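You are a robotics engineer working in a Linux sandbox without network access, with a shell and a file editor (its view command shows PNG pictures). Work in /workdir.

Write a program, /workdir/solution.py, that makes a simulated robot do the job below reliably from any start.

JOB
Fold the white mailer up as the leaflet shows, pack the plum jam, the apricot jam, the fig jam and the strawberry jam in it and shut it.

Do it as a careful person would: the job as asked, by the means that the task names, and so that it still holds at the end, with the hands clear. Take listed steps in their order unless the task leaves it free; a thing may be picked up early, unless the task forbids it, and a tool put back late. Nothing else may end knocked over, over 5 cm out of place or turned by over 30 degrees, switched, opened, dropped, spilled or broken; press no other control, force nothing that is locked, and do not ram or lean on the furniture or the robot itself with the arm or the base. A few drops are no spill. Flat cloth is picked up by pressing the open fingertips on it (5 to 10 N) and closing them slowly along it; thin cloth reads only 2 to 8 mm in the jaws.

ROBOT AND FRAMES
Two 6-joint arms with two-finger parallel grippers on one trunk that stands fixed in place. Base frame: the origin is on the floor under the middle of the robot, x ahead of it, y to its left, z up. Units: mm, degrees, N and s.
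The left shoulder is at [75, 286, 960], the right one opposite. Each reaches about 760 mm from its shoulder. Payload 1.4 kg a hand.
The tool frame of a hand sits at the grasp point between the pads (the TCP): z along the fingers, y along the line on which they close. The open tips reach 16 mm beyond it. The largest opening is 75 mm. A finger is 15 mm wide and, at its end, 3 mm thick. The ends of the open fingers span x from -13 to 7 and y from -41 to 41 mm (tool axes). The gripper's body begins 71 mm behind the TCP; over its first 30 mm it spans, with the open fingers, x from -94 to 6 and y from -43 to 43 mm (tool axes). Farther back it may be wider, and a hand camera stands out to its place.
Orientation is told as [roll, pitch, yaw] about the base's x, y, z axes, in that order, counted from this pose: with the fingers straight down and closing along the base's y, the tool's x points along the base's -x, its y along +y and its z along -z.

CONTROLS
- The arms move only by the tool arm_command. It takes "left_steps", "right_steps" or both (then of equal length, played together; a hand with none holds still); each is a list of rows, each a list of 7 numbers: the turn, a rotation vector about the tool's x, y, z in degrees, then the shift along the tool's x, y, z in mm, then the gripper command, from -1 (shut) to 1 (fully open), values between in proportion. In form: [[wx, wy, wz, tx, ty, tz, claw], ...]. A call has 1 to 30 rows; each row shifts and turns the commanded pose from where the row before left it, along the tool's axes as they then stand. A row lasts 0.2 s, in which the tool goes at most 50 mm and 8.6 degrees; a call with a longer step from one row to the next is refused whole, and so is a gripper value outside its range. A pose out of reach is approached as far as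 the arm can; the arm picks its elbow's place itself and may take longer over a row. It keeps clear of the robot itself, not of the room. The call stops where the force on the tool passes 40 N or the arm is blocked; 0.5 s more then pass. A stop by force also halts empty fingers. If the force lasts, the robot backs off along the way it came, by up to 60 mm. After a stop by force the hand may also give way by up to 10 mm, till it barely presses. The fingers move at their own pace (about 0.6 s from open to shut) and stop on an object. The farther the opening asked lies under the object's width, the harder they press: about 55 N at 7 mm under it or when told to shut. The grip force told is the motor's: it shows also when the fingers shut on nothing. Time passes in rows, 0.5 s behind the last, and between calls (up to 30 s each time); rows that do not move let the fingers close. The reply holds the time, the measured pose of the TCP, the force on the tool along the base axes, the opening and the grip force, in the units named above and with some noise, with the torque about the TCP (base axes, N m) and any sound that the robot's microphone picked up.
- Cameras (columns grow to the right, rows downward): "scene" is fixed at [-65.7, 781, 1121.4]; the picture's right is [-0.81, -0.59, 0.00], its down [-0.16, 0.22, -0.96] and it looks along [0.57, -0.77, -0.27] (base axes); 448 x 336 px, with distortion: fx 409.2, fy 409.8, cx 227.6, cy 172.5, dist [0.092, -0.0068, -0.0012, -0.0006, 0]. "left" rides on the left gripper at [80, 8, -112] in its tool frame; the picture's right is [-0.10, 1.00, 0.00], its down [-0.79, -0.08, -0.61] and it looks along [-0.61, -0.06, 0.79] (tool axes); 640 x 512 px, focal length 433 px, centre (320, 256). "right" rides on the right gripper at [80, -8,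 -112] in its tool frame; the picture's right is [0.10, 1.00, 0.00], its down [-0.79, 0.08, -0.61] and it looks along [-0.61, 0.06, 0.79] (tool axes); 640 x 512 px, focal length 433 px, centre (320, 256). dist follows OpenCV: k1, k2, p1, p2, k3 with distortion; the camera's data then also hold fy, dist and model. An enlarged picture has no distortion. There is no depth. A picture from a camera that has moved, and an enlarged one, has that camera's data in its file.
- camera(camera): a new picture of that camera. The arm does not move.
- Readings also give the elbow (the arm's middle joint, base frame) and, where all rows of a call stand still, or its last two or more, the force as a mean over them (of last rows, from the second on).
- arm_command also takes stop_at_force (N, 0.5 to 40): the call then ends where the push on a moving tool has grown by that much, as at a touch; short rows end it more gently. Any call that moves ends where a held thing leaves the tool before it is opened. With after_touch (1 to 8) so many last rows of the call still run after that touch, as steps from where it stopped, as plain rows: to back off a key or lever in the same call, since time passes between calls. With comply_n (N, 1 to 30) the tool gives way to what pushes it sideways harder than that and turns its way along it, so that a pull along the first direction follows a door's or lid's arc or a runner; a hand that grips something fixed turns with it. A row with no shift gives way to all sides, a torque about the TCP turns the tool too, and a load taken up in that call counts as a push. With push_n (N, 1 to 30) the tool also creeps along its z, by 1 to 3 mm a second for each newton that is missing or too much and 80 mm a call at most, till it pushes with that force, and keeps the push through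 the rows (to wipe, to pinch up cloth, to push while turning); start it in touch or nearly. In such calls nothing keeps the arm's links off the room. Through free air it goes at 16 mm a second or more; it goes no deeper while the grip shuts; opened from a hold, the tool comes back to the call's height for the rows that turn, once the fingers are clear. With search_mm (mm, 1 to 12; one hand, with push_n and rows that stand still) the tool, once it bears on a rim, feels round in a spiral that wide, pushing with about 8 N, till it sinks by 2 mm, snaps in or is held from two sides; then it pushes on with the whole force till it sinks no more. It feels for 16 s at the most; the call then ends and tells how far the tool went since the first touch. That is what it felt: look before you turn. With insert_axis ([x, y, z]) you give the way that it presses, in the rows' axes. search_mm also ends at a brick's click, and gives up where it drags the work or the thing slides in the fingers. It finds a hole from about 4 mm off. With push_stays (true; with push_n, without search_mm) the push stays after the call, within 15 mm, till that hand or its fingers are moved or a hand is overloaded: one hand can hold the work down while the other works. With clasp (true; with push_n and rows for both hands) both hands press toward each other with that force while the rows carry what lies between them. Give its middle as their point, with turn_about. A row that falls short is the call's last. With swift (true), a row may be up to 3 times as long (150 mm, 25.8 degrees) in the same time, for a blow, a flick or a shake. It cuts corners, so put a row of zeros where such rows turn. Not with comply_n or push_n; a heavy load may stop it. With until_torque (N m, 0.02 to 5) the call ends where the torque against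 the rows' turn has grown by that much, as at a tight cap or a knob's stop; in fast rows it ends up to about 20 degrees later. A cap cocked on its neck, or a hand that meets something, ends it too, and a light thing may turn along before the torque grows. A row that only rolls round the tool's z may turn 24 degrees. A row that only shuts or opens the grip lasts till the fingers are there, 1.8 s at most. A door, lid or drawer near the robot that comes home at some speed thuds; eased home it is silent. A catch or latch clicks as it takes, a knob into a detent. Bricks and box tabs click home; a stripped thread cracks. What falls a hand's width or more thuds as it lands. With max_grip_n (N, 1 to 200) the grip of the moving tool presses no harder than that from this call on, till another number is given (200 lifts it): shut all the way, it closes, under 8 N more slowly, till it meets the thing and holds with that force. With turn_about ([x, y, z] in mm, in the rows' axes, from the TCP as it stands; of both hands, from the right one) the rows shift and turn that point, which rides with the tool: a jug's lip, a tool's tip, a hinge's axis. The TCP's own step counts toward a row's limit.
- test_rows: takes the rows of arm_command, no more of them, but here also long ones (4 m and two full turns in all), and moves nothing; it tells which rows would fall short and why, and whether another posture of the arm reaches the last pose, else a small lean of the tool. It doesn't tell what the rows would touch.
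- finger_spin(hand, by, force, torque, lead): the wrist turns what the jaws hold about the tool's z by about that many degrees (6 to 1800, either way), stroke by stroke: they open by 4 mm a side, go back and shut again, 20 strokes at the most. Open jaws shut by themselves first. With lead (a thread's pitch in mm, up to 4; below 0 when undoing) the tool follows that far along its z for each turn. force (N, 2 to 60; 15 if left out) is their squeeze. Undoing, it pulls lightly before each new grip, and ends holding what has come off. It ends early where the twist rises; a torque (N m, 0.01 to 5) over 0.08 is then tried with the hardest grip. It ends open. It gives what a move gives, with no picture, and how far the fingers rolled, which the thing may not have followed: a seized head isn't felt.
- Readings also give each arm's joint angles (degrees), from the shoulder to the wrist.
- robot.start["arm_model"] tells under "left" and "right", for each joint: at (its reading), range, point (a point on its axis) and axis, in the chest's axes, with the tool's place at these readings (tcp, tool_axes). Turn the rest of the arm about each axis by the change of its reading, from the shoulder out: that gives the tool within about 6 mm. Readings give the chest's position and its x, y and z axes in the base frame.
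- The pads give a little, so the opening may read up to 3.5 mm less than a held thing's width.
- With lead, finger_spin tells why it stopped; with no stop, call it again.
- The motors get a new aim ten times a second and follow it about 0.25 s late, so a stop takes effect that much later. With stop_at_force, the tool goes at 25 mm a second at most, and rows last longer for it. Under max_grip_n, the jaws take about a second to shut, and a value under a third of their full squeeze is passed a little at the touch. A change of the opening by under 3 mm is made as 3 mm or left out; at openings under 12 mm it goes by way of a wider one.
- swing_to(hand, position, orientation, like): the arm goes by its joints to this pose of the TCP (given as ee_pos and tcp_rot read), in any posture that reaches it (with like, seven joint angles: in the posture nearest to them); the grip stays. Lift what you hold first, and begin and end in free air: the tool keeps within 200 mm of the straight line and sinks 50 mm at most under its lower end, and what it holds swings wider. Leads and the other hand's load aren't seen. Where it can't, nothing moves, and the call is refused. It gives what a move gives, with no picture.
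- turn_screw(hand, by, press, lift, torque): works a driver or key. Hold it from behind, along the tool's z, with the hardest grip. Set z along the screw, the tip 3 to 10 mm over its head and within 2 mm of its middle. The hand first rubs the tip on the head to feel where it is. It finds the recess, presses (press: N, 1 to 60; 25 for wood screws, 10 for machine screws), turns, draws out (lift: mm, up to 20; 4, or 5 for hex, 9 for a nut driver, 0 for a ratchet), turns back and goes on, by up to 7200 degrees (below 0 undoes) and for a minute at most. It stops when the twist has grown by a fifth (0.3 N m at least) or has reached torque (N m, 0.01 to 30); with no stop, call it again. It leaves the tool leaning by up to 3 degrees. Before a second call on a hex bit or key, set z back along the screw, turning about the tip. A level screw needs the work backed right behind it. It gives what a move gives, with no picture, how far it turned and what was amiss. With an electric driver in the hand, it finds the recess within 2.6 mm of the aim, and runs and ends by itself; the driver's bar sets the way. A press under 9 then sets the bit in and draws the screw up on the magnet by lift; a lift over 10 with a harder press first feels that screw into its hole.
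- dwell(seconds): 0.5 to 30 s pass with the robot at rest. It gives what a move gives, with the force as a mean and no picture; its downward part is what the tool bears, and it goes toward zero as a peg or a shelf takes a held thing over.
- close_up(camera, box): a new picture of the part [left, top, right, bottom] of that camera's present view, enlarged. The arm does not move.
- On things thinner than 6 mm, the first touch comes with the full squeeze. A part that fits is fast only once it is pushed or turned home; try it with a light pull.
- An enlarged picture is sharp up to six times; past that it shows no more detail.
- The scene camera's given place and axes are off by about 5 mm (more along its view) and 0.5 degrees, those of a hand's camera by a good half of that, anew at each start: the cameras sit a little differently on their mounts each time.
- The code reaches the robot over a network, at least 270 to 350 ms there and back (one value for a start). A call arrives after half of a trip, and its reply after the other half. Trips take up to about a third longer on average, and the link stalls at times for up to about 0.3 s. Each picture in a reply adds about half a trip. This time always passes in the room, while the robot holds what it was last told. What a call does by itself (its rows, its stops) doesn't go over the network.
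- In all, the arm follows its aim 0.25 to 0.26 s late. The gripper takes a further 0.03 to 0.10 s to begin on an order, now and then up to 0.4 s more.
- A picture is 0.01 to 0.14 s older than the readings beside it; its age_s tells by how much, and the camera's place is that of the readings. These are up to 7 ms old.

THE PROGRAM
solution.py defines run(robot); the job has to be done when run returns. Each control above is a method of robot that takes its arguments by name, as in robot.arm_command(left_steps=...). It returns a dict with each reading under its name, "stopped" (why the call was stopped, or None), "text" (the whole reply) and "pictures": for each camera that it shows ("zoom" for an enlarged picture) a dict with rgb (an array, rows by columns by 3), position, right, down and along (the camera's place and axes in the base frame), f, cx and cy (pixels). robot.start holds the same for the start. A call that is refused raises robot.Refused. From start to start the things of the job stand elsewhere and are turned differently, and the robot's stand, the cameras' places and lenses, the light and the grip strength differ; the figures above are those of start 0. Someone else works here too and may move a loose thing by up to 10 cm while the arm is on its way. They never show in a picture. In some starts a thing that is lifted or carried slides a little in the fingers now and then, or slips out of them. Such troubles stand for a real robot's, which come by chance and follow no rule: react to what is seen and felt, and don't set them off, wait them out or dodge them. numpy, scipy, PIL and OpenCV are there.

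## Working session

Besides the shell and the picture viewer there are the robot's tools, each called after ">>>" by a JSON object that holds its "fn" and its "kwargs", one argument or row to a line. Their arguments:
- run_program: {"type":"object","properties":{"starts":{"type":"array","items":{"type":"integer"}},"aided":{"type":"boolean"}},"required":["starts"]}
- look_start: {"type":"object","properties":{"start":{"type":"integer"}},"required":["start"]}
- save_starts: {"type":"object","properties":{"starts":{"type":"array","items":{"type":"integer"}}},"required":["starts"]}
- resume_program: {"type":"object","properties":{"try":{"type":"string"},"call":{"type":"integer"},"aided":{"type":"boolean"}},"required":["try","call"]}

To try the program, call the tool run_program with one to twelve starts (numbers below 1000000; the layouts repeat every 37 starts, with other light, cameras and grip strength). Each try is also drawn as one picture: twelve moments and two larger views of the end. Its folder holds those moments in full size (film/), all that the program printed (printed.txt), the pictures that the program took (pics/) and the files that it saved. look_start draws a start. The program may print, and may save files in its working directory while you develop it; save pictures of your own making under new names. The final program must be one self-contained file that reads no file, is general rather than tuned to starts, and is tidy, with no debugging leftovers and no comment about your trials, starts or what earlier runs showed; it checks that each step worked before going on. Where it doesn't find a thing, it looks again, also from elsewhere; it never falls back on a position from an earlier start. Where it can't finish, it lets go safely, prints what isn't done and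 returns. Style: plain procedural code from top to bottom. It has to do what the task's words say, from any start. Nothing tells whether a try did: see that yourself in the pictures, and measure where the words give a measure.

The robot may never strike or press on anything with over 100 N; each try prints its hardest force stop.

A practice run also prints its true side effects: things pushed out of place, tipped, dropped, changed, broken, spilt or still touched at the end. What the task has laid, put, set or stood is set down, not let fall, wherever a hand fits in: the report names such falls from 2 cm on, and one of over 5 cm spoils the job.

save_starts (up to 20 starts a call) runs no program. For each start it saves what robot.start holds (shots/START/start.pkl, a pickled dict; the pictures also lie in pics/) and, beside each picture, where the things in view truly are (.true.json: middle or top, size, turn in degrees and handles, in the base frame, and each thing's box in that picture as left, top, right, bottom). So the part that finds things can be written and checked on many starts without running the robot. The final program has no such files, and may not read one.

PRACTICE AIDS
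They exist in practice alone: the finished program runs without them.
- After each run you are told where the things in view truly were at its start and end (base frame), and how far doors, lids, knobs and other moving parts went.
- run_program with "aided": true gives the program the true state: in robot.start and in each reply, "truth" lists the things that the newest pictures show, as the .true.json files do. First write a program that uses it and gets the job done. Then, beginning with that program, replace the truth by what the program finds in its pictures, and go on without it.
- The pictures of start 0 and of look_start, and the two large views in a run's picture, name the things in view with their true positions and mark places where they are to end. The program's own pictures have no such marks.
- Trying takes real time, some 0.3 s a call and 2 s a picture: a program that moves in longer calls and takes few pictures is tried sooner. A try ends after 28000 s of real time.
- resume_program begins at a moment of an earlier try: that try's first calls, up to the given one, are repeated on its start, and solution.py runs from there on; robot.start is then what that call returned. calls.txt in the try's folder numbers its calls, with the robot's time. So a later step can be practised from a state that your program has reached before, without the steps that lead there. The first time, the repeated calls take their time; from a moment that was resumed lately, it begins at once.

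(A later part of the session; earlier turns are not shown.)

```bash
cd /workdir; cat src/e_find.py dev/s.py
```

```text
# ---------------------------------------------------------------- finding the blank, and the arms' errors with it

def park(hand):
    s = SIDE[hand]
    move(**{hand: swing(hand, (np.array([290, 480 * s, 970]), tool_axes(20 * s)), 75)})


def outward(hand, point):
    """The azimuth from the arm's foot to a point."""
    return np.degrees(np.arctan2(point[1] - 300 * SIDE[hand], point[0] - 60))


def calibrate(hand):
    """Looks at the flat blank in several postures."""
    middle = world([20, 0, 0])
    middle[0] = np.clip(middle[0], 380, 450)
    views = []
    if hand == 'left':
        plans = [(0, 0, 0, 300), (80, 0, 15, 240), (60, 90, 25, 240), (0, -90, 25, 240), (-80, 0, 10, 260),
                 (-70, -90, 20, 220), (0, 90, 25, 220), (0, 180, 10, 240), (0, 0, 25, 240)]
    else:
        middle[1] = min(middle[1] - 50, 200)
        plans = [(0, 0, 20, 300), (-90, 0, 30, 240), (-90, 0, 42, 220), (-50, 20, 35, 240), (50, -20, 35, 240), (90, 0, 38, 240)]
    azimuth = outward(hand, middle)
    for yaw, toward, lean, distance in plans:
        for nearer in range(0, 200, 20):
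            pose = view_pose(middle - nearer * heading(azimuth), distance, tool_axes(azimuth + yaw, azimuth + toward, lean))
            if margin(hand, *pose) > 4:
                move(rest=2, **{hand: swing(hand, pose, 75)})
                views.append(look(hand))
                if len(views) == 1:
                    fit_view(views[0], (20, 10, 6, 4), search_mailer(views, 60, 9)[0])
                else:
                    fit_view(views[-1], (24, 14, 7, 4))
                break
    fit_fingertips(views)


def sin(a): return np.sin(np.radians(a))
def cos(a): return np.cos(np.radians(a))
def go_on(ok):
    if not ok: raise Unfinished('stopped')
def room(hand,a,others=None):
    v=hand_points(hand,a.p,a.R,a.grip); rest=np.vstack([v['body'],v['cam'],v['arm']]); P=np.vstack([v['finger'],v['body'],v['cam']])
    r=min(card_gap(rest)[0],rest[:,2].min()-TABLE-5,np.maximum(P[:,0]-130,P[:,2]-900).min())
    r=min(r,obstacle_gap(np.vstack([P,v['arm']])))
    if others is not None: r=min(r,others.query(np.vstack([P,v['arm']]),distance_upper_bound=99)[0].min()-25)
    return r
def tree(hand,path): return cKDTree(np.vstack([np.vstack(list(hand_points(hand,a.p,a.R,a.grip).values())) for a in path]))
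def easiest(hand, options, path, others=None):
    """Of (cost, option) pairs the one whose way points the arm reaches best."""
    ranked=sorted(((min(min(margin(hand, p.p, p.R) for p in path(o)), 14) - c,k) for k,(c,o) in enumerate(options)),reverse=True)
    best=(-1e9,)
    for sc,k in ranked:
        if sc<=best[0]: break
        r=min(room(hand,a,others) for a in path(options[k][1]))
        best=max(best,(sc+min(r-10,0),k,r))
    o=options[best[1]][1]
    say('   easiest',o,'margin',round(min(margin(hand, p.p, p.R) for p in path(o))),'room',round(best[2]))
    return o
def rise(hand, height=90):
    a=S.aim[hand]
    move(**{hand:[aim((a.p+[0,0,max(0,TABLE+height-a.p[2])],a.R),a.grip)]})
FLAPS={('wing',1):((186,76.7),90,51.8),('wing',-1):((186,-76.7),-90,51.8),'tuck':((231,0),0,56),'front':((-57.5,-30),180,62.5),
       ('inner',1):((0,158),90,58),('inner',-1):((0,-158),-90,58)}
def jaws(name,keys,hand='left'):
    crease,out,depth=FLAPS[name]; w=heading(out)
    def point(option,inside,t,grip,z=0,press=0,shut=False,share=1):
        flip,slant=option; c=np.array([*crease,CARD+z+4*abs(sin(slant))])
        if name=='tuck': c[1]=-30*flip
        a=at(c-inside*w,rot(t*heading(out-90))@rot(slant*w)@tool_axes(out+90*flip),grip,flip,[0,0,-press],shut); a.off*=share
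        return a
    option=easiest(hand,[(abs(sl)/6,(f,sl)) for f in (1,-1) for sl in range(-35,36,5)],lambda o:[point(o,*k) for k in keys])
    say(nm(name),'option',option)
    return lambda *a,**k: point(option,*a,**k)
def see(hand,spread=(4,4,1.5)):
    doubt(BOX,spread); return fit_view(look(hand))
def lift_flat(name,tilt,hand='left'):
    R=FLAPS[name][2]; J=jaws(name,[(7,-6,75),(7,-6,75,70),(7,tilt,R),(7,tilt,75,8)],hand); g0=R+5
    for n,(bias,press) in enumerate(((-2.6,16),(-4,16),(-1.5,16),(-5,18),(-3,22))):
        go(hand,J(65-R,-6,75,70)); see(hand); a=0; s=7
        ok=move(12,0,dict(max_grip_n=9),**{hand:[J(65-R,-6,75,20),J(65-R,-6,75,5),J(65-R,-6,75,3.5,4,share=-1),J(s,-6,g0,3,4,share=-1),J(s,-6,g0,3,4,share=-1),
            J(s,bias,g0,-1,press,share=.4),J(s,bias,g0,-1,press,share=.4)]}); st('down',hand)
        g=gap(hand)
        Q=lambda a,f=press: J(s,bias+a,np.hypot(g-R+1+(R-1)*cos(a),(R-1)*sin(a)),0,f,True)
        ok=ok and move(10,**{hand:[Q(a) for a in (0,0,.7,1.5,2.2,3,4,6,9,14)]}); say('  try',bias,press,g,gap(hand)); st('13',hand)
        ok=ok and gap(hand)>R-5 and S.reading[hand+'_finger_force']>3; a=13
        if ok:
            s+=gap(hand)-g; g=gap(hand)
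            ok=move(10,2,dict(max_grip_n=12),**{hand:[Q(a,20) for a in np.linspace(16,tilt-bias,8)]}); st('top',hand); a=tilt-bias
            ok=ok and gap(hand)>Q(a).grip-10
        g=gap(hand)
        move(10,1,dict(max_grip_n=200),**{hand:[J(s,bias+a,g,3),J(s,bias+a,min(g+14,75),4),J(s,bias+a,75,8),J(s-4,a/2,75,30),J(s-4,0,75,50)]}); sync(); st('off')
        if ok: return
    raise Unfinished('no lift')
def fold_over(name,tilt,hand='left',press=22):
    R=FLAPS[name][2]; a0=fold(name)
    s=69-R*cos(a0); h=R*sin(a0); J=jaws(name,[(s,-1,75),(s,-1,75,h+40),(s,tilt,50),(s,tilt,8)])
    go(hand,J(s,-1,75,h+40)); see(hand)
    path=[]
    for a in np.arange(a0+2,170,4):
        d=np.array([s+R*cos(a),R*sin(a)]); g=np.sqrt(d@d-h*h); t=np.degrees(np.arctan2(d[1],d[0])-np.arctan2(h,g))
        if t>tilt: break
        path.append(J(s,t,g-4,0,20))
    go_on(move(12,0,dict(max_grip_n=10),**{hand:[J(s,-1,75,15),J(s,-1,75,-2),J(s,1,75,0,18),J(s,1,66,0,18),J(s,1,66,0,18)]+path})); st(f'tilted {a:.0f} {g:.0f}',hand)
    move(10,3,dict(max_grip_n=200),**{hand:[J(s,tilt,g,0,press) for g in np.linspace(g-6,7,12)]}); st('closed',hand)
    go_on(move(10,1,**{hand:[J(s,tilt,30,0,10),J(s,tilt-15,60,0,4),J(s,20,75,4),J(s,0,75,70)]})); sync(); st('off')

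def drag(name,target,hand='left'):
    """by a standing flap"""
    crease,out,R=FLAPS[name]; w=heading(out)
    start=S.x[BOX].copy(); delta=np.array(target)-start; delta[2]=wrapped(delta[2])
    def path(option,z=0,grip=2,shut=True):
        pts=[]
        for share in np.linspace(0,1,int(abs(delta[2])/8)+2):
            S.x[BOX]=start+delta*share
            pts.append(at([*crease,22+z],rot(option[1]*w)@tool_axes(out+90*option[0]),grip,shut=shut))
        S.x[BOX]=start
        return pts
    option=easiest(hand,[(abs(sl)/6,(f,sl)) for f in (1,-1) for sl in range(-35,36,5)],lambda o:path(o)+path(o,70)); say('drag',option)
    go(hand,path(option,70,50,False)[0]); see(hand); start=S.x[BOX].copy(); delta=np.array(target)-start; delta[2]=wrapped(delta[2])
    go_on(move(15,**{hand:[path(option,0,50,False)[0]]}))
    go_on(move(15,5,dict(max_grip_n=30),**{hand:[path(option)[0]]})); st('grip',hand)
    go_on(move(12,2,**{hand:path(option,2)})); st('dragged',hand)
    move(15,1,dict(max_grip_n=200),**{hand:[path(option,0,2,False)[-1],path(option,0,40,False)[-1],path(option,0,40,False)[-1],path(option,70,50,False)[-1]]}); S.x[BOX]=start+delta; sync(); st('off')

def press_over(name,peak,hand='left',press=24):
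    R=FLAPS[name][2]; a0=fold(name); s=min(R+6,68-R*cos(a0)); J=jaws(name,[(s,0,75),(s,0,75,R+25),(s,25,s),(s,42,32)])
    go(hand,J(s,0,75,R+25)); see(hand)
    go_on(move(12,**{hand:[J(s,0,75,15),J(s,0,75,-2),J(s,3,75,0,16)]})); st(f'down {s:.0f}',hand)
    path=[J(s,12,s+8,0,18),J(s,25,s+2,0,20)]
    for a in np.linspace(125,peak,9):
        r=np.interp(a,[125,170],[0.6*s,R-11]); d=np.array([s+r*cos(a)+2*sin(a),r*sin(a)-2*cos(a)-1.4])
        path.append(J(s,np.degrees(np.arctan2(d[1],d[0])),np.hypot(*d)-1,0,press,False,0 if a>140 else 1))
    go_on(move(10,**{hand:path[:5]})); st('half',hand)
    go_on(move(10,4,**{hand:path[5:]})); st('peak',hand)
    go_on(move(14,**{hand:[J(s,30,35,0,14),J(s,25,s,0,6),J(s,8,75,2),J(s-5,0,75,R+25)]})); sync(); st('off')
def hold(hand,spots,avoid,press=20,grip=0,side=(0,0),options=None):
    """options: (cost, (spot, yaw, toward, lean))"""
    point=lambda o,z=0,F=(0,0,0): at([*o[0],CARD+z],tool_axes(*o[1:]),grip,0,F)
    az=outward(hand,world([*spots[0],0]))-S.x[BOX[2]]
    options=options or [(l/5+abs(dy)/30+abs(dt)/30+k*2,(sp,round(az+dy),round(az+dt),l)) for k,sp in enumerate(spots) for dy in range(-90,91,30) for dt in range(-60,61,20) for l in (10,20,30,40)]
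    o=easiest(hand,options,lambda o:[point(o),point(o,90)],tree('left' if hand=='right' else 'right',avoid))
    go(hand,point(o,100))
    go_on(move(15,**{hand:[point(o,12),point(o,-2),point(o,0,[*side,-press])]})); st('hold',hand)
    S.holding={hand:S.aim[hand]}; D.hold=(hand,np.array([*o[0],CARD]),tool_axes(*o[1:]),grip,press)
def bear(side):
    hand,P,ax,grip,press=D.hold
    return at(P,ax,grip,0,[*side,-press])
def unhold():
    hand,P,ax,grip,press=D.hold; S.holding={}
    move(15,**{hand:[at(P+[0,0,4],ax,grip),at(P+[0,0,100],ax,grip)]}); aside(hand)
def aside(hand):
    s=SIDE[hand]; go(hand,aim((np.array([300,380*s,950]) if s>0 else np.array([330,-130,950]),tool_axes(0 if s>0 else 30)),40))
def back_wall():
    W=('wing',1)
    def G(sl,b,e,w=45,r=28,g=2,shut=True,F=(0,0)): return on(W,{'back':b,'lid':e-b,W:w},[182,76.7+r,0],rot([0,0,sl])@tool_axes(0,-90,90),g,shut=shut,force=[F[0],0,F[1]])
    w0=fold(W)
    sl=easiest('left',[(abs(sl-10)/6,sl) for sl in range(-10,41,5)],lambda sl:[G(sl,0,0,w0,80),G(sl,0,0,w0),G(sl,0,0),G(sl,60,35),G(sl,160,32),G(sl,82,22,w0,80)]); say('slant',sl)
    go('left',G(sl,0,0,w0,100,40,False)); see('left')
    hold('right',[(-23,8)],[S.aim['left']],22,70,options=[((l-30)/4,((-23,8),0,0,l)) for l in (30,34,38,42)])
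    go_on(move(15,left=[G(sl,0,0,w0,28,40,False)]))
    go_on(move(10,3,left=[G(sl,0,0,w0)])); st('grip','left')
    for P in ([(0,0,0,0),(10,10,0,1),(20,20,0,1),(30,26,-1,1),(45,33,-3,1),(60,35,-5,0)],[(75,35,-7,-2),(90,33,-8,-4),(105,32,-9,-6),(120,32,-8,-8)],[(135,32,-6,-10),(148,34,-4,-12),(160,36,-2,-15)],[(166,38,-1,-18)]):
        go_on(move(12,left=[G(sl,b,e,F=F) for b,e,*F in P],right=[bear((-P[-1][2],0))])); st(P[-1],'left')
    S.robot.dwell(seconds=3); st('held','left')
    move(12,left=[G(sl,b,e) for b,e in [(150,36),(135,36),(120,34),(100,26)]]+[G(sl,86,18,w0)],right=[bear((0,0))]); st('back','left')
    move(12,2,left=[G(sl,86,18,w0,28,40,False),G(sl,86,18,w0,28,40,False),G(sl,86,18,w0,95,40,False)]); dry(back=86,lid=-68,beL=-37,beR=-37); sync(); st('off','left')
    unhold()
def ear_plan(hand,k):
    s=SIDE[hand]; wall='back' if k>0 else 'front'; name=(wall+' ear',int(s))
    def point(o,du,dv,g,low=0,F=(0,0),up=0):
        flip,yaw,roll,lean=o; z=33-21*low; u0=57.5+z*np.tan(np.radians(90-fold(wall)))
        return at([k*(u0+du),s*(84.8+dv),z+up],rot([0,12*k*low,0])@tool_axes(90*s*flip+yaw,-90*s+yaw,lean-(16 if flip>0 else 2)*low)@rot(roll*UP),g,int(k*s*flip),[k*F[0],s*F[1],0])
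    back=max(52*sin(-fold(name)),0)+14
    options=[(abs(y)/4+abs(r)/4+abs(l-44)/3,(f,y,r,l)) for f in (1,-1) for y in range(-15,16,5) for r in (-10,-5,0,5,10) for l in (36,40,44,48)]
    keys=lambda o:[point(o,back,60,15,1,up=50),point(o,back,26,15,1),point(o,-20,28,40,1),point(o,-33,2,54),point(o,-26,-22,44),point(o,-9,-22,10),point(o,-30,60,54,up=20)]
    o=easiest(hand,options,keys)
    return name,back,(lambda *a,**k: point(o,*a,**k)),keys(o)
def ear(hand,name,back,A,keys):
    go(hand,A(-30,60,54,up=70)); see(hand)
    go_on(move(15,**{hand:[A(back,60,15,1,up=70),A(back,55,15,1,up=20),A(back,26,15,1)]})); st('behind',hand)
    arc=lambda a,r,g,f,low=0: A(-r*sin(a)+3*cos(a),r*cos(a)+2*sin(a),g,low,(-f*cos(a),-f*sin(a)))
    go_on(move(10,**{hand:[A(8,32,20,1,(-3,0))]+[arc(a,35,g,3,1) for a,g in ((15,28),(30,36),(45,44))]})); st(45,hand)
    go_on(move(10,**{hand:[arc(a,33,g,3+a/40,low) for a,g,low in ((60,50,.6),(75,54,.25),(90,54,0))]})); st(90,hand)
    go_on(move(8,**{hand:[arc(a,33,g,3+a/30) for a,g in ((105,51),(120,45),(133,38))]})); st(133,hand)
    go_on(move(6,3,**{hand:[A(-20,-22,25,0,(0,-5)),A(-14,-22,17,0,(0,-3)),A(-9,-22,11,0,(0,-2))]})); st('pinch',hand)
    move(10,**{hand:[A(-22,-22,36),arc(120,33,50,0),arc(90,33,54,0),arc(65,36,54,0),A(-30,60,54,up=20),A(-30,60,54,up=70)]}); dry(**{nm(name):88}); sync(); st('off')
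def ears(hand):
    s=SIDE[hand]; other='right' if s>0 else 'left'
    aside(hand)
    plans=[ear_plan(hand,k) for k in (-1,1)]
    hold(other,[(-8,-70*s),(-8,-45*s)],plans[0][3]+plans[1][3],20,0)
    for p in plans: ear(hand,*p)
    aside(hand); unhold()

def roll_plan(hand):
    s=SIDE[hand]
    def point(o,v,z,g,lean,F=(0,0),finger=-1,shut=False,slant=None,u=None):
        axes=rot([-s*lean,0,0])@rot([0,-(o[0] if slant is None else slant),0])@tool_axes(0)
        return at([o[1] if u is None else u,s*v,z],axes,g,int(finger*s),[0,s*F[0],F[1]],shut)
    options=[(abs(sl-15)/5+abs(u)/10,(sl,u)) for sl in range(-10,41,5) for u in (-10,0,10)]
    keys=lambda o:[point(o,230,4,0,15),point(o,195,20,0,25),point(o,150,75,0,40),point(o,92,100,0,45),point(o,56,80,50,40),point(o,52,52,42,18),point(o,80,28,10,0),point(o,80,16,9,0,slant=50,u=30)]
    o=easiest(hand,options,keys); D.o=o
    return (lambda *a,**k: point(o,*a,**k)),keys(o)
def roll_over(hand,A):
    go(hand,A(170,110,60,30)); see(hand)
    go_on(move(15,2,**{hand:[A(230,50,0,15),A(230,12,0,15),A(230,5,0,15)]})); st('beside',hand)
    go_on(move(8,**{hand:[A(212,5,0,20),A(206,6,0,22)]})); st('touch',hand)
    arc=lambda a,r,lean: A(88.2+r*cos(a),r*sin(a),0,lean,(-sin(a),cos(a)))
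    go_on(move(8,**{hand:[arc(8,114,26),arc(14,110,32),arc(22,104,38)]})); st('lifted',hand)
    go_on(move(12,**{hand:[arc(a,100,45) for a in (30,45,60,75,88)]})); st('up',hand)
    go_on(move(8,**{hand:[A(*k) for k in [(70,90,40,45,(-2,-1)),(56,80,50,40,(-2,-2)),(50,68,48,30,(-2,-3)),(52,52,42,18,(-2,-3)),(60,38,33,10,(-2,-2)),(70,30,21,5,(-2,-1))]]})); st('over',hand)
    go_on(move(4,2,**{hand:[A(75,24,16,0),A(78,24,13,0)]})); st('straddle',hand)
def latch(hand,A):
    W=lambda z,g=9,u=30,shut=True,F=0: A(89-g,z,g,0,(0,-F),slant=50,u=u,shut=shut)
    go_on(move(6,2,**{hand:[W(26,14,shut=False)]})); st('slant',hand)
    go_on(move(4,5,dict(max_grip_n=7),**{hand:[W(24)]})); st('pinch',hand)
    F=0; clicked=False
    for k in range(10):
        felt=np.linalg.norm(S.reading[hand+'_contact_force'])
        F+=np.clip((31-felt)*.5,0,8)
        go_on(move(5,2,**{hand:[W(18,u=30+(felt>22)*(4 if k%2 else -4),F=F)]})); st(round(F),hand)
        clicked='click' in S.reading['text']
        if clicked: break
    go_on(move(5,2,**{hand:[W(18,13,F=F*.7,shut=False)]})); st('eased',hand)
    go_on(move(5,2,dict(max_grip_n=20),**{hand:[W(22)]})); st('stay',hand)
    S.holding={hand:S.aim[hand]}
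def let_go(hand,A):
    S.holding.pop(hand,0)
    W=lambda z,g,u: A(84.8-g/2,z,g,0,slant=50,u=u)
    move(10,1,dict(max_grip_n=200),**{hand:[W(22,20,30),W(24,30,30),W(45,36,15),W(100,36,-30)]})
def take_ear(hand,k,others,stay):
    s=SIDE[hand]; wall='back' if k>0 else 'front'; name=(wall+' ear',int(s))
    def point(o,g,z=0,F=0,lean=0,shut=False):
        return at([k*(25+38*sin(lean)),s*(84.8+32*cos(fold(name))*(not shut)),36+z],rot([0,-o[1],0])@tool_axes(o[0]),g,0,[0,0,-F],shut)
    o=easiest(hand,[(abs(sl-10)/5,(y,sl)) for y in (0,180) for sl in range(-10,31,5)],lambda o:[point(o,40,50),point(o,40)],others)
    lean=90-fold(wall)
    go(hand,point(o,40,60,0,lean)); see(hand)
    go_on(move(15,**{hand:[point(o,40,0,0,lean)]}))
    go_on(move(15,4,dict(max_grip_n=30),**{hand:[point(o,2,0,0,lean,True)]})); st('ear',hand)
    go_on(move(4,2,**{hand:[point(o,2,-2,8,-2,True)]})); st('upright',hand)
    if stay:
        go_on(move(4,2,**{hand:[point(o,2,-2,14,-2,True)]})); S.holding={hand:S.aim[hand]}
    else: move(12,dict(),dict(max_grip_n=200),**{hand:[point(o,20,-1,2,-2),point(o,20,-1,0,-2),point(o,30,50)]}) if 0 else move(12,1,dict(max_grip_n=200),**{hand:[point(o,20,-1,2,-2),point(o,20,-1,0,-2),point(o,30,50)]})
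    st('left',hand)
def front_wall():
    def P(o,a,F=0,r=48,up=0):
        return at([-57.5-r*cos(a)-2*sin(a),-25,1.4+r*sin(a)-1.4*cos(a)+up],tool_axes(*o),0,0,[F*sin(a),0,F*cos(a)])
    keys=lambda o:[P(o,50,up=60),P(o,50),P(o,110),P(o,165)]
    o=easiest('right',[(abs(l-25)/4+abs(t)/10,(y,t,l)) for y in (-90,0,90) for t in (0,15,30,45) for l in (15,25,35)],keys)
    hold('left',[(42,55),(85,50)],keys(o),20,0)
    go('right',P(o,50,up=60)); see('right')
    go_on(move(12,right=[P(o,50),P(o,75,1),P(o,100,3),P(o,120,4),P(o,135,5)])); st(135,'right')
    for a,F in ((145,6),(153,8),(160,10),(163,13),(163,16)):
        go_on(move(6,4,right=[P(o,a,F)])); st((a,F),'right')
    S.robot.dwell(seconds=3); st('held','right')
    move(12,right=[P(o,150,3),P(o,120),P(o,90),P(o,60),P(o,60,up=60)]); dry(front=90); sync(); st('off')
    unhold()

JAR_TOP=822.0
def pack_jar(xy,spot):
    hand='right'; az=outward(hand,xy)
    def pick(o,z,g,shut=False):
        R=tool_axes(az+o[1],az+o[1],o[0])
        return aim((np.array([*xy,JAR_TOP-15+z])-R@[-3,0,8],R),g,shut=shut)
    def put(o,z,g,shut=True,du=0,F=0):
        R=rot(S.x[BOX[2]]*UP)@tool_axes(0,0,o[0])
        return aim((world([spot[0]+du,spot[1],CARD+31+z])-R@[-3,0,8],R),g,[0,0,-F],shut=shut)
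    du=-12*(spot[0]>0)
    o=easiest(hand,[(abs(sl-22)/4+abs(y)/15,(sl,y)) for sl in range(14,47,4) for y in (0,-20,20)],lambda o:[pick(o,70,64),put(o,75,45,du=du),put(o,0,54)])
    go(hand,pick(o,60,64))
    go_on(move(15,1,dict(max_grip_n=200),right=[pick(o,0,64)])); st('around',hand)
    go_on(move(15,3,dict(max_grip_n=35),right=[pick(o,0,44,True)])); st('grip',hand)
    go_on(move(20,0,carrying=True,right=[pick(o,75,44,True)]))
    go_on(move(30,1,carrying=True,right=[put(o,80,44,du=du)])); st('above',hand); see(hand)
    go_on(move(12,0,carrying=True,right=[put(o,70,44,du=du),put(o,6,44,du=du),put(o,4,44)])); st('low',hand)
    go_on(move(4,2,carrying=True,right=[put(o,-2,44,F=3)])); st('down',hand)
    go_on(move(15,2,right=[put(o,-1,54,False)]))
    go_on(move(15,0,right=[put(o,60,54,False,du)])); st('off')
    say({n[:3]:local(np.array(t['centre'])).round().tolist() for n,t in D.T.items() if n.endswith(' jam') and 'goal' not in n})
def shut_lid(hand='left'):
    H=np.array([57.5,64.5]); e=lambda a: np.array([cos(a),sin(a)])
    def P(o,tip,tau,g,F=(0,0)):
        flip,slant,v=o
        return at([tip[0],v,tip[1]],rot([0,tau,0])@rot([slant,0,0])@tool_axes(90*flip),g,-flip,[F[0],0,F[1]])
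    def hook(o,a,out=0,k=24): return P(o,H+110.5*e(a)+(2+out)*e(-40)+k*e(230),40,75,1.5*e(140))
    def push(o,a,r,tau,g=75,F=2,out=0): return P(o,H+r*e(a)+(1.4+out)*e(a-90),tau,g,F*e(a+90))
    def cage(o,a,tuck):
        A=H+72*e(a)+1.4*e(a-90); B=H+110.5*e(a)+29*e(tuck)+1.4*e(tuck-90); d=B-A
        return P(o,A,np.degrees(np.arctan2(d[1],-d[0])),np.hypot(*d),2*e(a+90))
    a0=90+fold('lid')
    keys=lambda o:[hook(o,a0,12,-50),hook(o,a0,12),hook(o,50),push(o,90,80,25),push(o,125,72,5),cage(o,152,266),push(o,180,95,-8)]
    o=easiest(hand,[(abs(sl)/5+abs(v)/20,(f,sl,v)) for f in (1,-1) for sl in range(-40,41,8) for v in (-20,0,20)],keys)
    go(hand,hook(o,a0,12,-60)); see(hand)
    go_on(move(15,**{hand:[hook(o,a0,14),hook(o,a0)]})); st('hook',hand)
    go_on(move(12,**{hand:[hook(o,a) for a in np.linspace(a0,50,5)]})); st(50,hand)
    go_on(move(12,**{hand:[push(o,a,r,t) for a,r,t in ((60,88,38),(75,86,32),(90,82,25))]})); st(90,hand); snap(120,(0,0,90))
    go_on(move(10,**{hand:[push(o,a,r,t) for a,r,t in ((105,78,16),(120,74,6),(132,72,-4))]})); st(132,hand); snap(120,(0,0,90))
    go_on(move(6,3,**{hand:[cage(o,136,255),cage(o,142,262)]})); st(142,hand); snap(120,(0,0,90))
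    go_on(move(6,2,**{hand:[cage(o,150,266),cage(o,158,267)]})); st(158,hand); snap(120,(0,0,90))
    go_on(move(8,2,**{hand:[push(o,160,74,-15,70,3),push(o,168,85,-10,75,4),push(o,175,92,-8,75,6)]})); st(175,hand)
    go_on(move(8,3,**{hand:[push(o,181,95,-8,75,12)]})); st(181,hand); snap(120,(0,0,90))
    go_on(move(10,1,**{hand:[push(o,180,95,-8,75,0,10),push(o,180,95,-8,75,0,70)]})); S.robot.dwell(seconds=3); st('off',hand); snap(120,(0,0,90))
def draw_walls(hand,avoid):
    s=SIDE[hand]
    def P(o,z,g,F=0): return at([o[0]*s*np.radians(1)*-20,s*65,61+z],tool_axes(90*s+o[0],-90*s+o[0],44),g,0,[0,0,-F])
    o=easiest(hand,[(abs(y)/2,(y,)) for y in range(-20,21,4)],lambda o:[P(o,40,64),P(o,0,40)],avoid)
    go(hand,P(o,45,64))
    go_on(move(10,**{hand:[P(o,0,64),P(o,-3,64,3)]})); st('landed',hand)
    go_on(move(6,2,**{hand:[P(o,-4,52,5),P(o,-5,44,7),P(o,-5,44,14)]})); st('drawn',hand)
    S.holding={hand:S.aim[hand]}
    return lambda: (S.holding.pop(hand,0),move(15,**{hand:[P(o,10,44),P(o,60,44)]}))
```

```bash
cd /workdir; cat dev/h.py dev/e7.py dev/e9.py dev/mk.sh dev/l.sh dev/last.sh dev/dry.py dev/layouts.py
```

```text
# ---- dev harness
import pickle, time
np.set_printoptions(precision=1,suppress=True,linewidth=220)
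LOG=open('log.txt','w')
D=SimpleNamespace(n=0,T={},views=0,ref=None,verbose=True)
def say(*a): print(*a,file=LOG,flush=True)
SHORT={'front wall':'front','back wall':'back','lid':'lid','tuck flap':'tuck'}
for _n,_s in (('left',1),('right',-1)):
    for _a,_b in (('outer wall','outer'),('wall top','top'),('inner wall','inner'),('front ear','front ear'),('back ear','back ear'),('lid wing','wing')): SHORT[f'{_n} {_a}']=(_b,_s)
def nm(k): return k if isinstance(k,str) else ''.join(w[0] for w in k[0].split())+'.LR'[k[1]]
def tfolds(): return {SHORT[n[13:]]:t['now'] for n,t in D.T.items() if 'now' in t and n[13:] in SHORT}
def tbox():
    m=D.T.get('white mailer')
    return None if m is None else np.array([*m['centre'][:2],m['yaw']+90])
def tstate():
    m=D.T.get('white mailer')
    if m is None: return ''
    return ' '.join(f'{nm(k)}={v:.{getattr(D,"dec",0)}f}'+('' if 'white mailer '+[a for a,b in SHORT.items() if b==k][0] in D.fresh else '?') for k,v in tfolds().items() if abs(v)>1.5)+f" B{tbox()}"+(f" tilt{m['tilt']} z{m['centre'][2]}" if m['tilt'] else '')
def local(p):
    o,A=box_frame(S.x); return (p-o)@A
class Spy:
    def __init__(s,r): s.r=r; s.Refused=getattr(r,'Refused',Exception); s.start=r.start; s.eat(r.start)
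    def eat(s,r):
        if 'truth' in r: D.fresh={t['name'] for t in r['truth']}
        for t in r.get('truth',[]): D.T[t['name']]=t
    def __getattr__(s,k):
        def f(**a):
            r=getattr(s.r,k)(**a); D.n+=1; s.eat(r)
            for l in r['text'].split('\n'):
                if k=='arm_command' and l.strip() and not l.startswith(('left_','right_','chest','clock')) and 'joints allow' not in l and 'stops so far' not in l: say('   !!',D.n,l[:260],*([r['left_contact_force'],r['right_contact_force']] if 'limit' in l else []))
            return r
        return f
def st(tag='',*hands):
    o=[]
    for h in hands:
        p,R=true_pose(h); a=S.aim[h]; A=box_frame(S.x)[1]
        o+=[h[0],local(p+TIP*R[:,2]),'e',(p+TIP*R[:,2]-a.p-TIP*a.R[:,2])@A,'F',np.array(S.reading[h+'_contact_force'])@A,'g',gap(h),round(S.reading[h+'_finger_force'])]
    say(D.n,tag,*o,tstate())
def snap(size=110,at=(0,0,50)):
    print('snap',file=open('snaps.txt','a'))
    p=S.robot.start['pictures']['scene'] if 'scene' in S.robot.start.get('pictures',{}) else D.scene
    D.scene={k:v for k,v in p.items() if k!='rgb'}
    d=world(at)-p['position']; u=p['cx']+p['f']*(d@p['right'])/(d@p['along']); v=p['cy']+p['f']*(d@p['down'])/(d@p['along'])
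    h=size*p['f']/(d@p['along'])
    S.robot.close_up(camera='scene',box=[int(max(0,u-h*4/3)),int(max(0,v-h)),int(min(448,u+h*4/3)),int(min(336,v+h))])
def checkpoint(name):
    pickle.dump(({k:v for k,v in vars(S).items() if k!='robot'},vars(D)),open(f'cp_{name}.pkl','wb')); say('== checkpoint',name,'call',D.n)
def resume(robot,tr,name):
    a,b=pickle.load(open(f'/workdir/runs/{tr}/cp_{name}.pkl','rb'))
    vars(S).update(a); vars(D).update(b); S.robot=Spy(robot)
    if not hasattr(S,'holding'): S.holding={}
    if not hasattr(S,'reckoned'): S.reckoned={h:True for h in SIDE}
    for a in S.aim.values(): a.off=getattr(a,'off',0.); a.shut=getattr(a,'shut',False)
def sync():
    """box pose and folds from the truth, relative to the moment of the first call"""
    if D.ref is None: D.ref=S.x[BOX]-tbox()
    S.x[BOX]=tbox()+D.ref; doubt(BOX,[1,1,.5])
    for k,v in tfolds().items(): expect(FOLD[k],v,1)
_look=look
def look(hand):
    v=_look(hand); D.views+=1
    pickle.dump((dict(vars(v),bright=None,warm=None,clear=None),S.x,S.P,tbox(),tfolds(),D.T),open(f'v{D.n:03d}.pkl','wb'))
    return v
_fit_view=fit_view
def fit_view(view,*a,**k):
    p0=true_pose(view.hand)[0]; b0=S.x[BOX].copy(); l0=local(p0)
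    r=_fit_view(view,*a,**k)
    if r>.25 and D.ref is not None: D.ref=S.x[BOX]-tbox()
    if D.verbose: say(D.n,'fit',view.hand[0],round(r,2),'hand in box moved',local(true_pose(view.hand)[0])-l0,'box',S.x[BOX],'true',tbox())
    return r
from scipy.spatial import cKDTree
def _boxpts(lo,hi,d=9):
    g=np.stack(np.meshgrid(*[np.linspace(a,b,int((b-a)/d)+2) for a,b in zip(lo,hi)],indexing='ij'),-1).reshape(-1,3)
    return g[np.any((g==lo)|(g==hi),1)]
def _tube(a,b,r,d=12):
    a,b=np.array(a,float),np.array(b,float); L=np.linalg.norm(b-a); e=(b-a)/L; n=np.cross(e,[.3,.5,.8]); n/=np.linalg.norm(n); m=np.cross(e,n)
    return np.array([a+e*t+r*(n*np.cos(f)+m*np.sin(f)) for t in np.linspace(0,L,int(L/d)+2) for f in np.arange(0,6.28,d/r)])
_zs=np.arange(16,-67,-4.)
_back=np.interp(_zs,[-66,-51,-37,-11,16],[-85,-58,-42,-23,-4]); _th=np.interp(_zs,[-66,-51,-37,-11,16],[24,23.5,17,6.3,2.5])
FPTS=np.array([(x,y,z) for z,b,t in zip(_zs,_back,_th) for x in np.linspace(b,6,int((6-b)/7)+2) for y in (0,t)])
BPTS=np.vstack([_boxpts([-94,-43,-95],[6,43,-66]),_boxpts([-70,-60,-92],[-15,60,-72]),_tube([-44,0,-95],[-44,0,-200],30)])
def hand_points(h,p,R,g):
    s=SIDE[h]; q=joints_for(h,p,R)[0]; P=chain(h,q)[2]
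    f=np.vstack([(FPTS+[0,g/2,0])*[1,k,1] for k in (1,-1)])
    cam=np.vstack([_boxpts([64,8*s-14,-128],[96,8*s+14,-96]),_tube([-15,0,-140],[70,8*s,-120],7)])
    return dict(finger=p+f@R.T,body=p+BPTS@R.T,cam=p+cam@R.T,arm=np.vstack([_tube(P[4],P[3],36,20),_tube(P[3],P[2],32,20)]))
def card_gap(pts,skip=()):
    best=(99,None); poses=panel_poses(S.x)
    for k,(name,R,t) in enumerate(zip(PANELS,*poses)):
        if name in skip: continue
        l=(pts-t)@R; c=np.int32(np.clip((l[:,:2]+[130.25,230.25])*2,0,[859,919]))
        m=RASTER[c[:,1],c[:,0]]==k
        if m.any(): best=min(best,(np.abs(l[m,2]).min()-1.4,nm(name)),key=lambda a:a[0])
    return best
def obstacle_gap(P):
    r=99
    for n,t in D.T.items():
        if n.endswith(' jam') and 'goal' not in n and abs(local(np.array(t['centre']))[1])>100: r=min(r,np.maximum(np.linalg.norm(P[:,:2]-t['centre'][:2],axis=1)-23,P[:,2]-822).min()-8)
        if n=='jam tray': r=min(r,np.maximum(np.abs((P-t['centre'])@rot(t['yaw']*UP))[:,:2].max(axis=1)-90,P[:,2]-783).min())
    return r
def clearances(aims):
    H={h:hand_points(h,a.p,a.R,a.grip) for h,a in aims.items()}; out={}
    A={h:np.vstack(list(v.values())) for h,v in H.items()}
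    out['hands']=cKDTree(A['left']).query(A['right'],distance_upper_bound=99)[0].min()
    for h,v in H.items():
        for part in ('body','cam','arm'):
            d,n=card_gap(v[part]); out[f'{h[0]} {part}-{n}']=d
            out[f'{h[0]} {part}-table']=v[part][:,2].min()-TABLE
        P=np.vstack([v['finger'],v['body'],v['cam']])
        out[f'{h[0]} tray']=obstacle_gap(P)
        out[f'{h[0]} stand']=np.maximum(P[:,0]-130,P[:,2]-900).min()
    return out
_move=move
def move(step=30.0,rest=1,options=None,carrying=False,**ways):
    F={h:between(h,w,step) for h,w in ways.items()}; n=max(map(len,F.values())); worst={}
    for i in range(n):
        for k,v in clearances({h:F[h][min(i,len(F[h])-1)] if h in F else S.aim[h] for h in SIDE}).items(): worst[k]=min(worst.get(k,99),v)
    bad={k:round(float(v)) for k,v in worst.items() if v<(12 if k=='hands' else 5)}
    if bad: say('   near',D.n+1,bad)
    for h,w in F.items():
        a=min(w,key=lambda a:margin(h,a.p,a.R))
        if margin(h,a.p,a.R)<3: say('   margin',h,a.p,joints_for(h,a.p,a.R))
    if worst['hands']<4: raise RuntimeError('hands')
    return _move(step,rest,options,carrying,**ways)
def best_holder(h,spots,path,z=2,grip=0,n=5,cap=30):
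    """holder postures (mailer frame) ranked by clearance from the worker's path"""
    o='left' if h=='right' else 'right'
    W=cKDTree(np.vstack([np.vstack(list(hand_points(o,a.p,a.R,a.grip).values())) for a in path]))
    out=[]
    for sp in spots:
      az=outward(h,world([*sp,0]))-S.x[BOX[2]]
      for dy in range(-120,121,15):
        for dt in range(-60,61,15):
          for lean in (0,10,20,30,40,50):
            yaw,tw=round((az+dy)/5)*5,round((az+dt)/5)*5
            a=at([*sp[:2],sp[2] if len(sp)>2 else z],tool_axes(yaw,tw,lean),grip); m=margin(h,a.p,a.R)
            if m<12 or (lean==0 and dt): continue
            v=hand_points(h,a.p,a.R,grip); rest=np.vstack([v['body'],v['cam']])
            d=min(99,W.query(np.vstack(list(v.values()))[::2],distance_upper_bound=99)[0].min())
            c=min(rest[:,2].min()-TABLE-15,card_gap(rest)[0],np.maximum(rest[:,0]-130,rest[:,2]-900).min())
            out.append((min(d,c,cap)-lean/10-abs(dt)/30,sp,yaw,tw,lean,round(d),round(c),round(m)))
    for r in sorted(out,reverse=True)[:n]: say('holder',r[1:])

def dry(**k):
    for n in FOLD:
        if nm(n) in k: S.x[FOLD[n]]=k[nm(n)]
def zoom(hand,target,size):
    print('snap',file=open('snaps.txt','a'))
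    v=look(hand)
    if v is None: return
    c=camera_pose(S.x,v); u=project(v,c,world(target)); h=size*v.f/np.linalg.norm(world(target)-c[0])
    S.robot.close_up(camera=hand,box=[int(max(0,u[0]-h*1.25)),int(max(0,u[1]-h)),int(min(640,u[0]+h*1.25)),int(min(512,u[1]+h))])
def run(robot):
    begin(Spy(robot))
    v=make_view('left',robot.start['pictures']['left'])
    fit_view(v,(20,10,6,4),search_mailer([v],240,180)[0])
    park('right'); calibrate('left'); park('left'); calibrate('right')
    for h in SIDE: say(h,np.round(S.x[ARM[h]],2).tolist())
    park('right')
    p=S.robot.camera(camera='scene')['pictures']['scene']
    for xy in ((480,-200),(480,-120)):
        move(rest=2,right=swing('right',view_pose(np.array([*xy,800.]),330,tool_axes(10,10,15)),75)); look('right')
    snap(200); checkpoint('cal')
def run(robot):
    resume(robot,'014_start35','cal'); sync()
    try:
        park('right')
        for s in (1,-1):
            W=('wing',s); lift_flat(W,54); dry(**{nm(W):25}); fold_over(W,54); dry(**{nm(W):78})
            if s>0: drag(W,(375,195,20))
            press_over(W,168); dry(**{nm(W):92})
        drag(('wing',1),(390,200,5)); checkpoint('w')
        lift_flat(('inner',1),46); lift_flat(('inner',-1),46); dry(iL=21,iR=21)
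        drag(('wing',1),(360,185,62)); checkpoint('s')
        lift_flat('tuck',54); dry(tuck=25); fold_over('tuck',48); dry(tuck=74)
        lift_flat('front',54); dry(front=25); fold_over('front',54); dry(front=74); checkpoint('t')
        drag(('wing',1),(390,160,22)); front_wall(); back_wall(); checkpoint('back')
        drag('front',(395,200,0)); ears('left'); ears('right'); checkpoint('ears')
        B,keys=roll_plan('right'); off=draw_walls('left',tree('right',keys)); roll_over('right',B); dry(oR=90,tR=60,iR=120); checkpoint('rolled'); latch('right',B); dry(oR=90,tR=90,iR=90); off(); sync()
        A,_=roll_plan('left'); roll_over('left',A); latch('left',A); dry(oL=90,tL=90,iL=90); let_go('right',B); park('right'); let_go('left',A); sync(); checkpoint('box')
        drag('front',(400,100,52)); aside('left')
        for n,spot in (('plum',(29,32)),('strawberry',(29,-32)),('apricot',(-22,32)),('fig',(-22,-32))):
            pack_jar(np.array(D.T[n+' jam']['centre'][:2]),spot)
        park('right'); checkpoint('jars'); shut_lid(); checkpoint('shut')
    except Unfinished as e: say('UNFINISHED',e)
#!/bin/bash
cd /workdir; cat src/[a-y]_*.py dev/h.py "$@" > solution.py; python3 -m py_compile solution.py
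#!/bin/bash
# l.sh regex [n]: matching lines of the newest log, short
cd /workdir; date +%H:%M; dev/last.sh 4 400 > /tmp/l.txt; head -1 /tmp/l.txt; grep -E "==|!!|UNF|rror|$1" /tmp/l.txt | grep -v "held thing" | sed -E 's/ e \[[^]]*\]//; s/ [a-zA-Z]+=-?[0-9.]+\?//g; s/\(the readings are from after the stop\); the commanded pose is now the measured one//' | cut -c1-220 | tail -${2:-60}
#!/bin/bash
# last.sh [cols w hide-regex]: log of the newest run, montage of its own close-ups
cd /workdir; R=$(ls -dt runs/* | head -1); echo $R; sed -E "s/ (${3:-none})=-?[0-9.]+\??//g; s/hand in box moved//" $R/log.txt | cut -c1-280; tail -3 $R/printed.txt | cut -c1-200
python3 -c "from PIL import Image; Image.new(\"RGB\",(28,28)).save(\"pics/m.png\")"; N=$(grep -c '^snap' $R/snaps.txt 2>/dev/null); [ "${N:-0}" -gt 0 ] && python3 dev/mont.py ${1:-4} ${2:-400} $(ls $R/pics/*zoom*.png | tail -$N)
"""dry run of a script against a fake robot that goes where it is told"""
import sys,os,numpy as np
src=open('/workdir/solution.py').read(); os.chdir('/tmp'); exec(src)
LOG=sys.stdout
class Fake:
    start={}
    def reply(s):
        r=dict(S.reading,stopped=None,text='')
        r.pop('truth',None)
        for h in SIDE:
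            a=S.aim[h]; q=joints_for(h,a.p,a.R)[0]; p,R=chain(h,q-joint_error(S.x,h,gravity(h,q),S.way[h]))[:2]
            from scipy.spatial.transform import Rotation as Ro
            r[h+'_ee_pos']=p; r[h+'_tcp_rot']=Ro.from_matrix(R@tool_axes(0)).as_euler('xyz',degrees=True); r[h+'_finger_gap']=a.grip; r[h+'_finger_force']=8; r[h+'_ft_torque']=[0,0,0]
        return r
    def arm_command(s,**k): return s.reply()
    dwell=swing_to=arm_command
def look(h): return None
def fit_view(*a,**k): return 1
def snap(*a,**k): pass
def st(*a): pass
def checkpoint(n): print('==',n)
def sync(): pass
D.dry=True
import json
DRY=json.loads(os.environ.get('DRY','{}'))
run(Fake())
print('dry ok')
import json,glob,numpy as np,pickle
L=[]
for s in range(37):
    T={}
    for f in glob.glob(f'/workdir/shots/{s}/pics/*.true.json'):
        d=json.load(open(f))
        for t in (d if isinstance(d,list) else d.get('things',[])): T[t['name']]=t
    m=T['white mailer']; J={n:np.array(T[n+' jam']['centre'][:2]) for n in ('plum','apricot','fig','strawberry') if n+' jam' in T}
    L.append(dict(box=np.array([*m['centre'][:2],(m['yaw']+270)%360-180]),jars=J,tray=T.get('jam tray')))
    if __name__=='__main__':
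        P=np.array(list(J.values())); print(s,L[-1]['box'],len(J),P.mean(0).round() if len(J) else '', np.round(np.degrees(np.arctan2(*(P[1]-P[0])[::-1]))%90) if len(J)>1 else '')
```

View /workdir/start0/pics/000_scene.png

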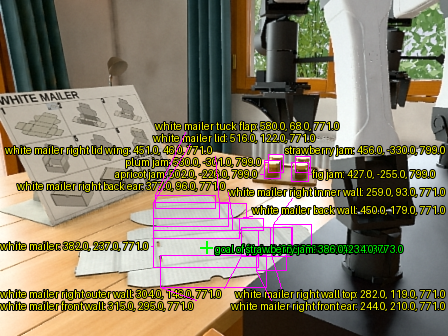

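```bash
cd /workdir; ls runs | tail -20; ls runs/071*; ls runs/071*/film | head -20; cat shots/0/pics/000_scene.true.json | head -c 3500
```

```text
058_start35
059_start35
060_start35
061_start35
062_start35
063_start35
064_start35
065_start35
066_start35
067_start35
068_start35
069_start35
070_start35
071_start35
072_start35
073_start35
074_start0
074_start18
074_start21
074_start26
calls.txt
cp_jars.pkl
cp_shut.pkl
film
film.png
log.txt
pics
printed.txt
snaps.txt
solution.py
v356.pkl
v367.pkl
v377.pkl
v387.pkl
v397.pkl
v402.pkl
v407.pkl
00_996s.png
01_996s.png
02_1051s.png
03_1051s.png
04_1051s.png
05_1051s.png
06_1107s.png
07_1107s.png
08_1107s.png
09_1107s.png
10_1159s.png
11_1159s.png
{"time_s": 0.0, "things": [{"name": "white mailer", "centre": [382.0, 237.0, 771.0], "size": [176.0, 115.0, 3.0], "yaw": -131.0, "tilt": 0, "foot_top_z": [770.0, 773.0], "box": [153, 230, 258, 267]}, {"name": "plum jam", "centre": [530.0, -301.0, 799.0], "size": [45.0, 44.0, 46.0], "yaw": 123.0, "tilt": 0, "foot_top_z": [776.0, 822.0], "box": [268, 154, 283, 172]}, {"name": "white mailer inside", "top": [386.0, 234.0, 773.0], "size": [132.0, 88.0], "yaw": -131.0}, {"name": "apricot jam", "centre": [502.0, -226.0, 799.0], "size": [45.0, 44.0, 46.0], "yaw": 99.0, "tilt": 0, "foot_top_z": [776.0, 822.0], "box": [264, 160, 280, 178]}, {"name": "fig jam", "centre": [427.0, -255.0, 799.0], "size": [45.0, 44.0, 46.0], "yaw": 123.0, "tilt": 0, "foot_top_z": [776.0, 822.0], "box": [291, 162, 308, 181]}, {"name": "strawberry jam", "centre": [456.0, -330.0, 799.0], "size": [45.0, 44.0, 46.0], "yaw": 99.0, "tilt": 0, "foot_top_z": [776.0, 822.0], "box": [295, 156, 310, 172]}, {"name": "white mailer right inner wall", "centre": [259.0, 93.0, 771.0], "handles": [[244.0, 76.0, 771.0]], "moves": "turns",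 "axis": [-0.76, 0.65, 0.0], "pivot": [280.0, 117.0, 771.0], "now": 0.0, "shut_open": [90.0, 0.0], "box": [273, 224, 311, 249]}, {"name": "white mailer right wall top", "centre": [282.0, 119.0, 771.0], "moves": "turns", "axis": [-0.76, 0.65, 0.0], "pivot": [284.0, 122.0, 771.0], "now": -0.0, "shut_open": [90.0, 0.0], "box": [270, 227, 292, 251]}, {"name": "white mailer right outer wall", "centre": [304.0, 146.0, 771.0], "moves": "turns", "axis": [-0.76, 0.65, 0.0], "pivot": [325.0, 170.0, 771.0], "now": -0.0, "shut_open": [90.0, 0.0], "box": [241, 227, 291, 256]}, {"name": "white mailer right back ear", "centre": [377.0, 96.0, 771.0], "handles": [[361.0, 84.0, 771.0]], "moves": "turns", "axis": [-0.76, 0.65, 0.0], "pivot": [395.0, 114.0, 771.0], "now": -0.0, "shut_open": [90.0, 0.0], "box": [232, 218, 263, 230]}, {"name": "white mailer right front ear", "centre": [244.0, 210.0, 771.0], "handles": [[234.0, 193.0, 771.0]], "moves": "turns", "axis": [-0.76, 0.65, 0.0], "pivot": [259.0, 231.0, 771.0], "now": -0.0, "shut_open": [90.0, 0.0], "box": [256, 252, 286, 270]}, {"name": "white mailer right lid wing", "centre": [451.0, 46.0, 771.0], "handles": [[446.0, 21.0, 771.0]], "moves": "turns", "axis": [-0.76, 0.65, 0.0], "pivot": [465.0, 65.0, 771.0], "now": 0.0, "shut_open": [90.0, 0.0], "box": [219, 203, 246, 218]}, {"name": "white mailer back wall", "centre": [450.0, 179.0, 771.0], "moves": "turns", "axis": [-0.65, -0.76, 0.0], "pivot": [426.0, 200.0, 771.0], "now": -0.0, "shut_open": [90.0, 0.0], "box": [153, 218, 239, 238]}, {"name": "white mailer front wall", "centre": [315.0, 295.0, 771.0], "moves": "turns", "axis": [0.65, 0.76, 0.0], "pivot": [339.0, 274.0, 771.0], "now": 0.0, "shut_open": [90.0, 0.0], "box": [160, 255, 266, 287]}, {"name": "white mailer lid", "centre":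 [516.0, 122.0, 771.0], "moves": "turns", "axis": [-0.65, -0.76, 0.0], "pivot": [474.0, 159.0, 771.0], "now": 0.0, "shut_open": [90.0, 0.0], "box": [153, 202, 228, 226]}, {"name": "white mailer tuck flap", "centre": [580.0, 68.0, 771.0], "handles": [[595.0, 55.0, 771.0]], "moves": "turns", "axis": [-0.65, -0.76, 0.0], "pivot": [559.0, 86.0, 771.0], "now": 0.0, "shut_open": [90.0, 0.0], "box": [155, 195, 215, 208]}]}
```

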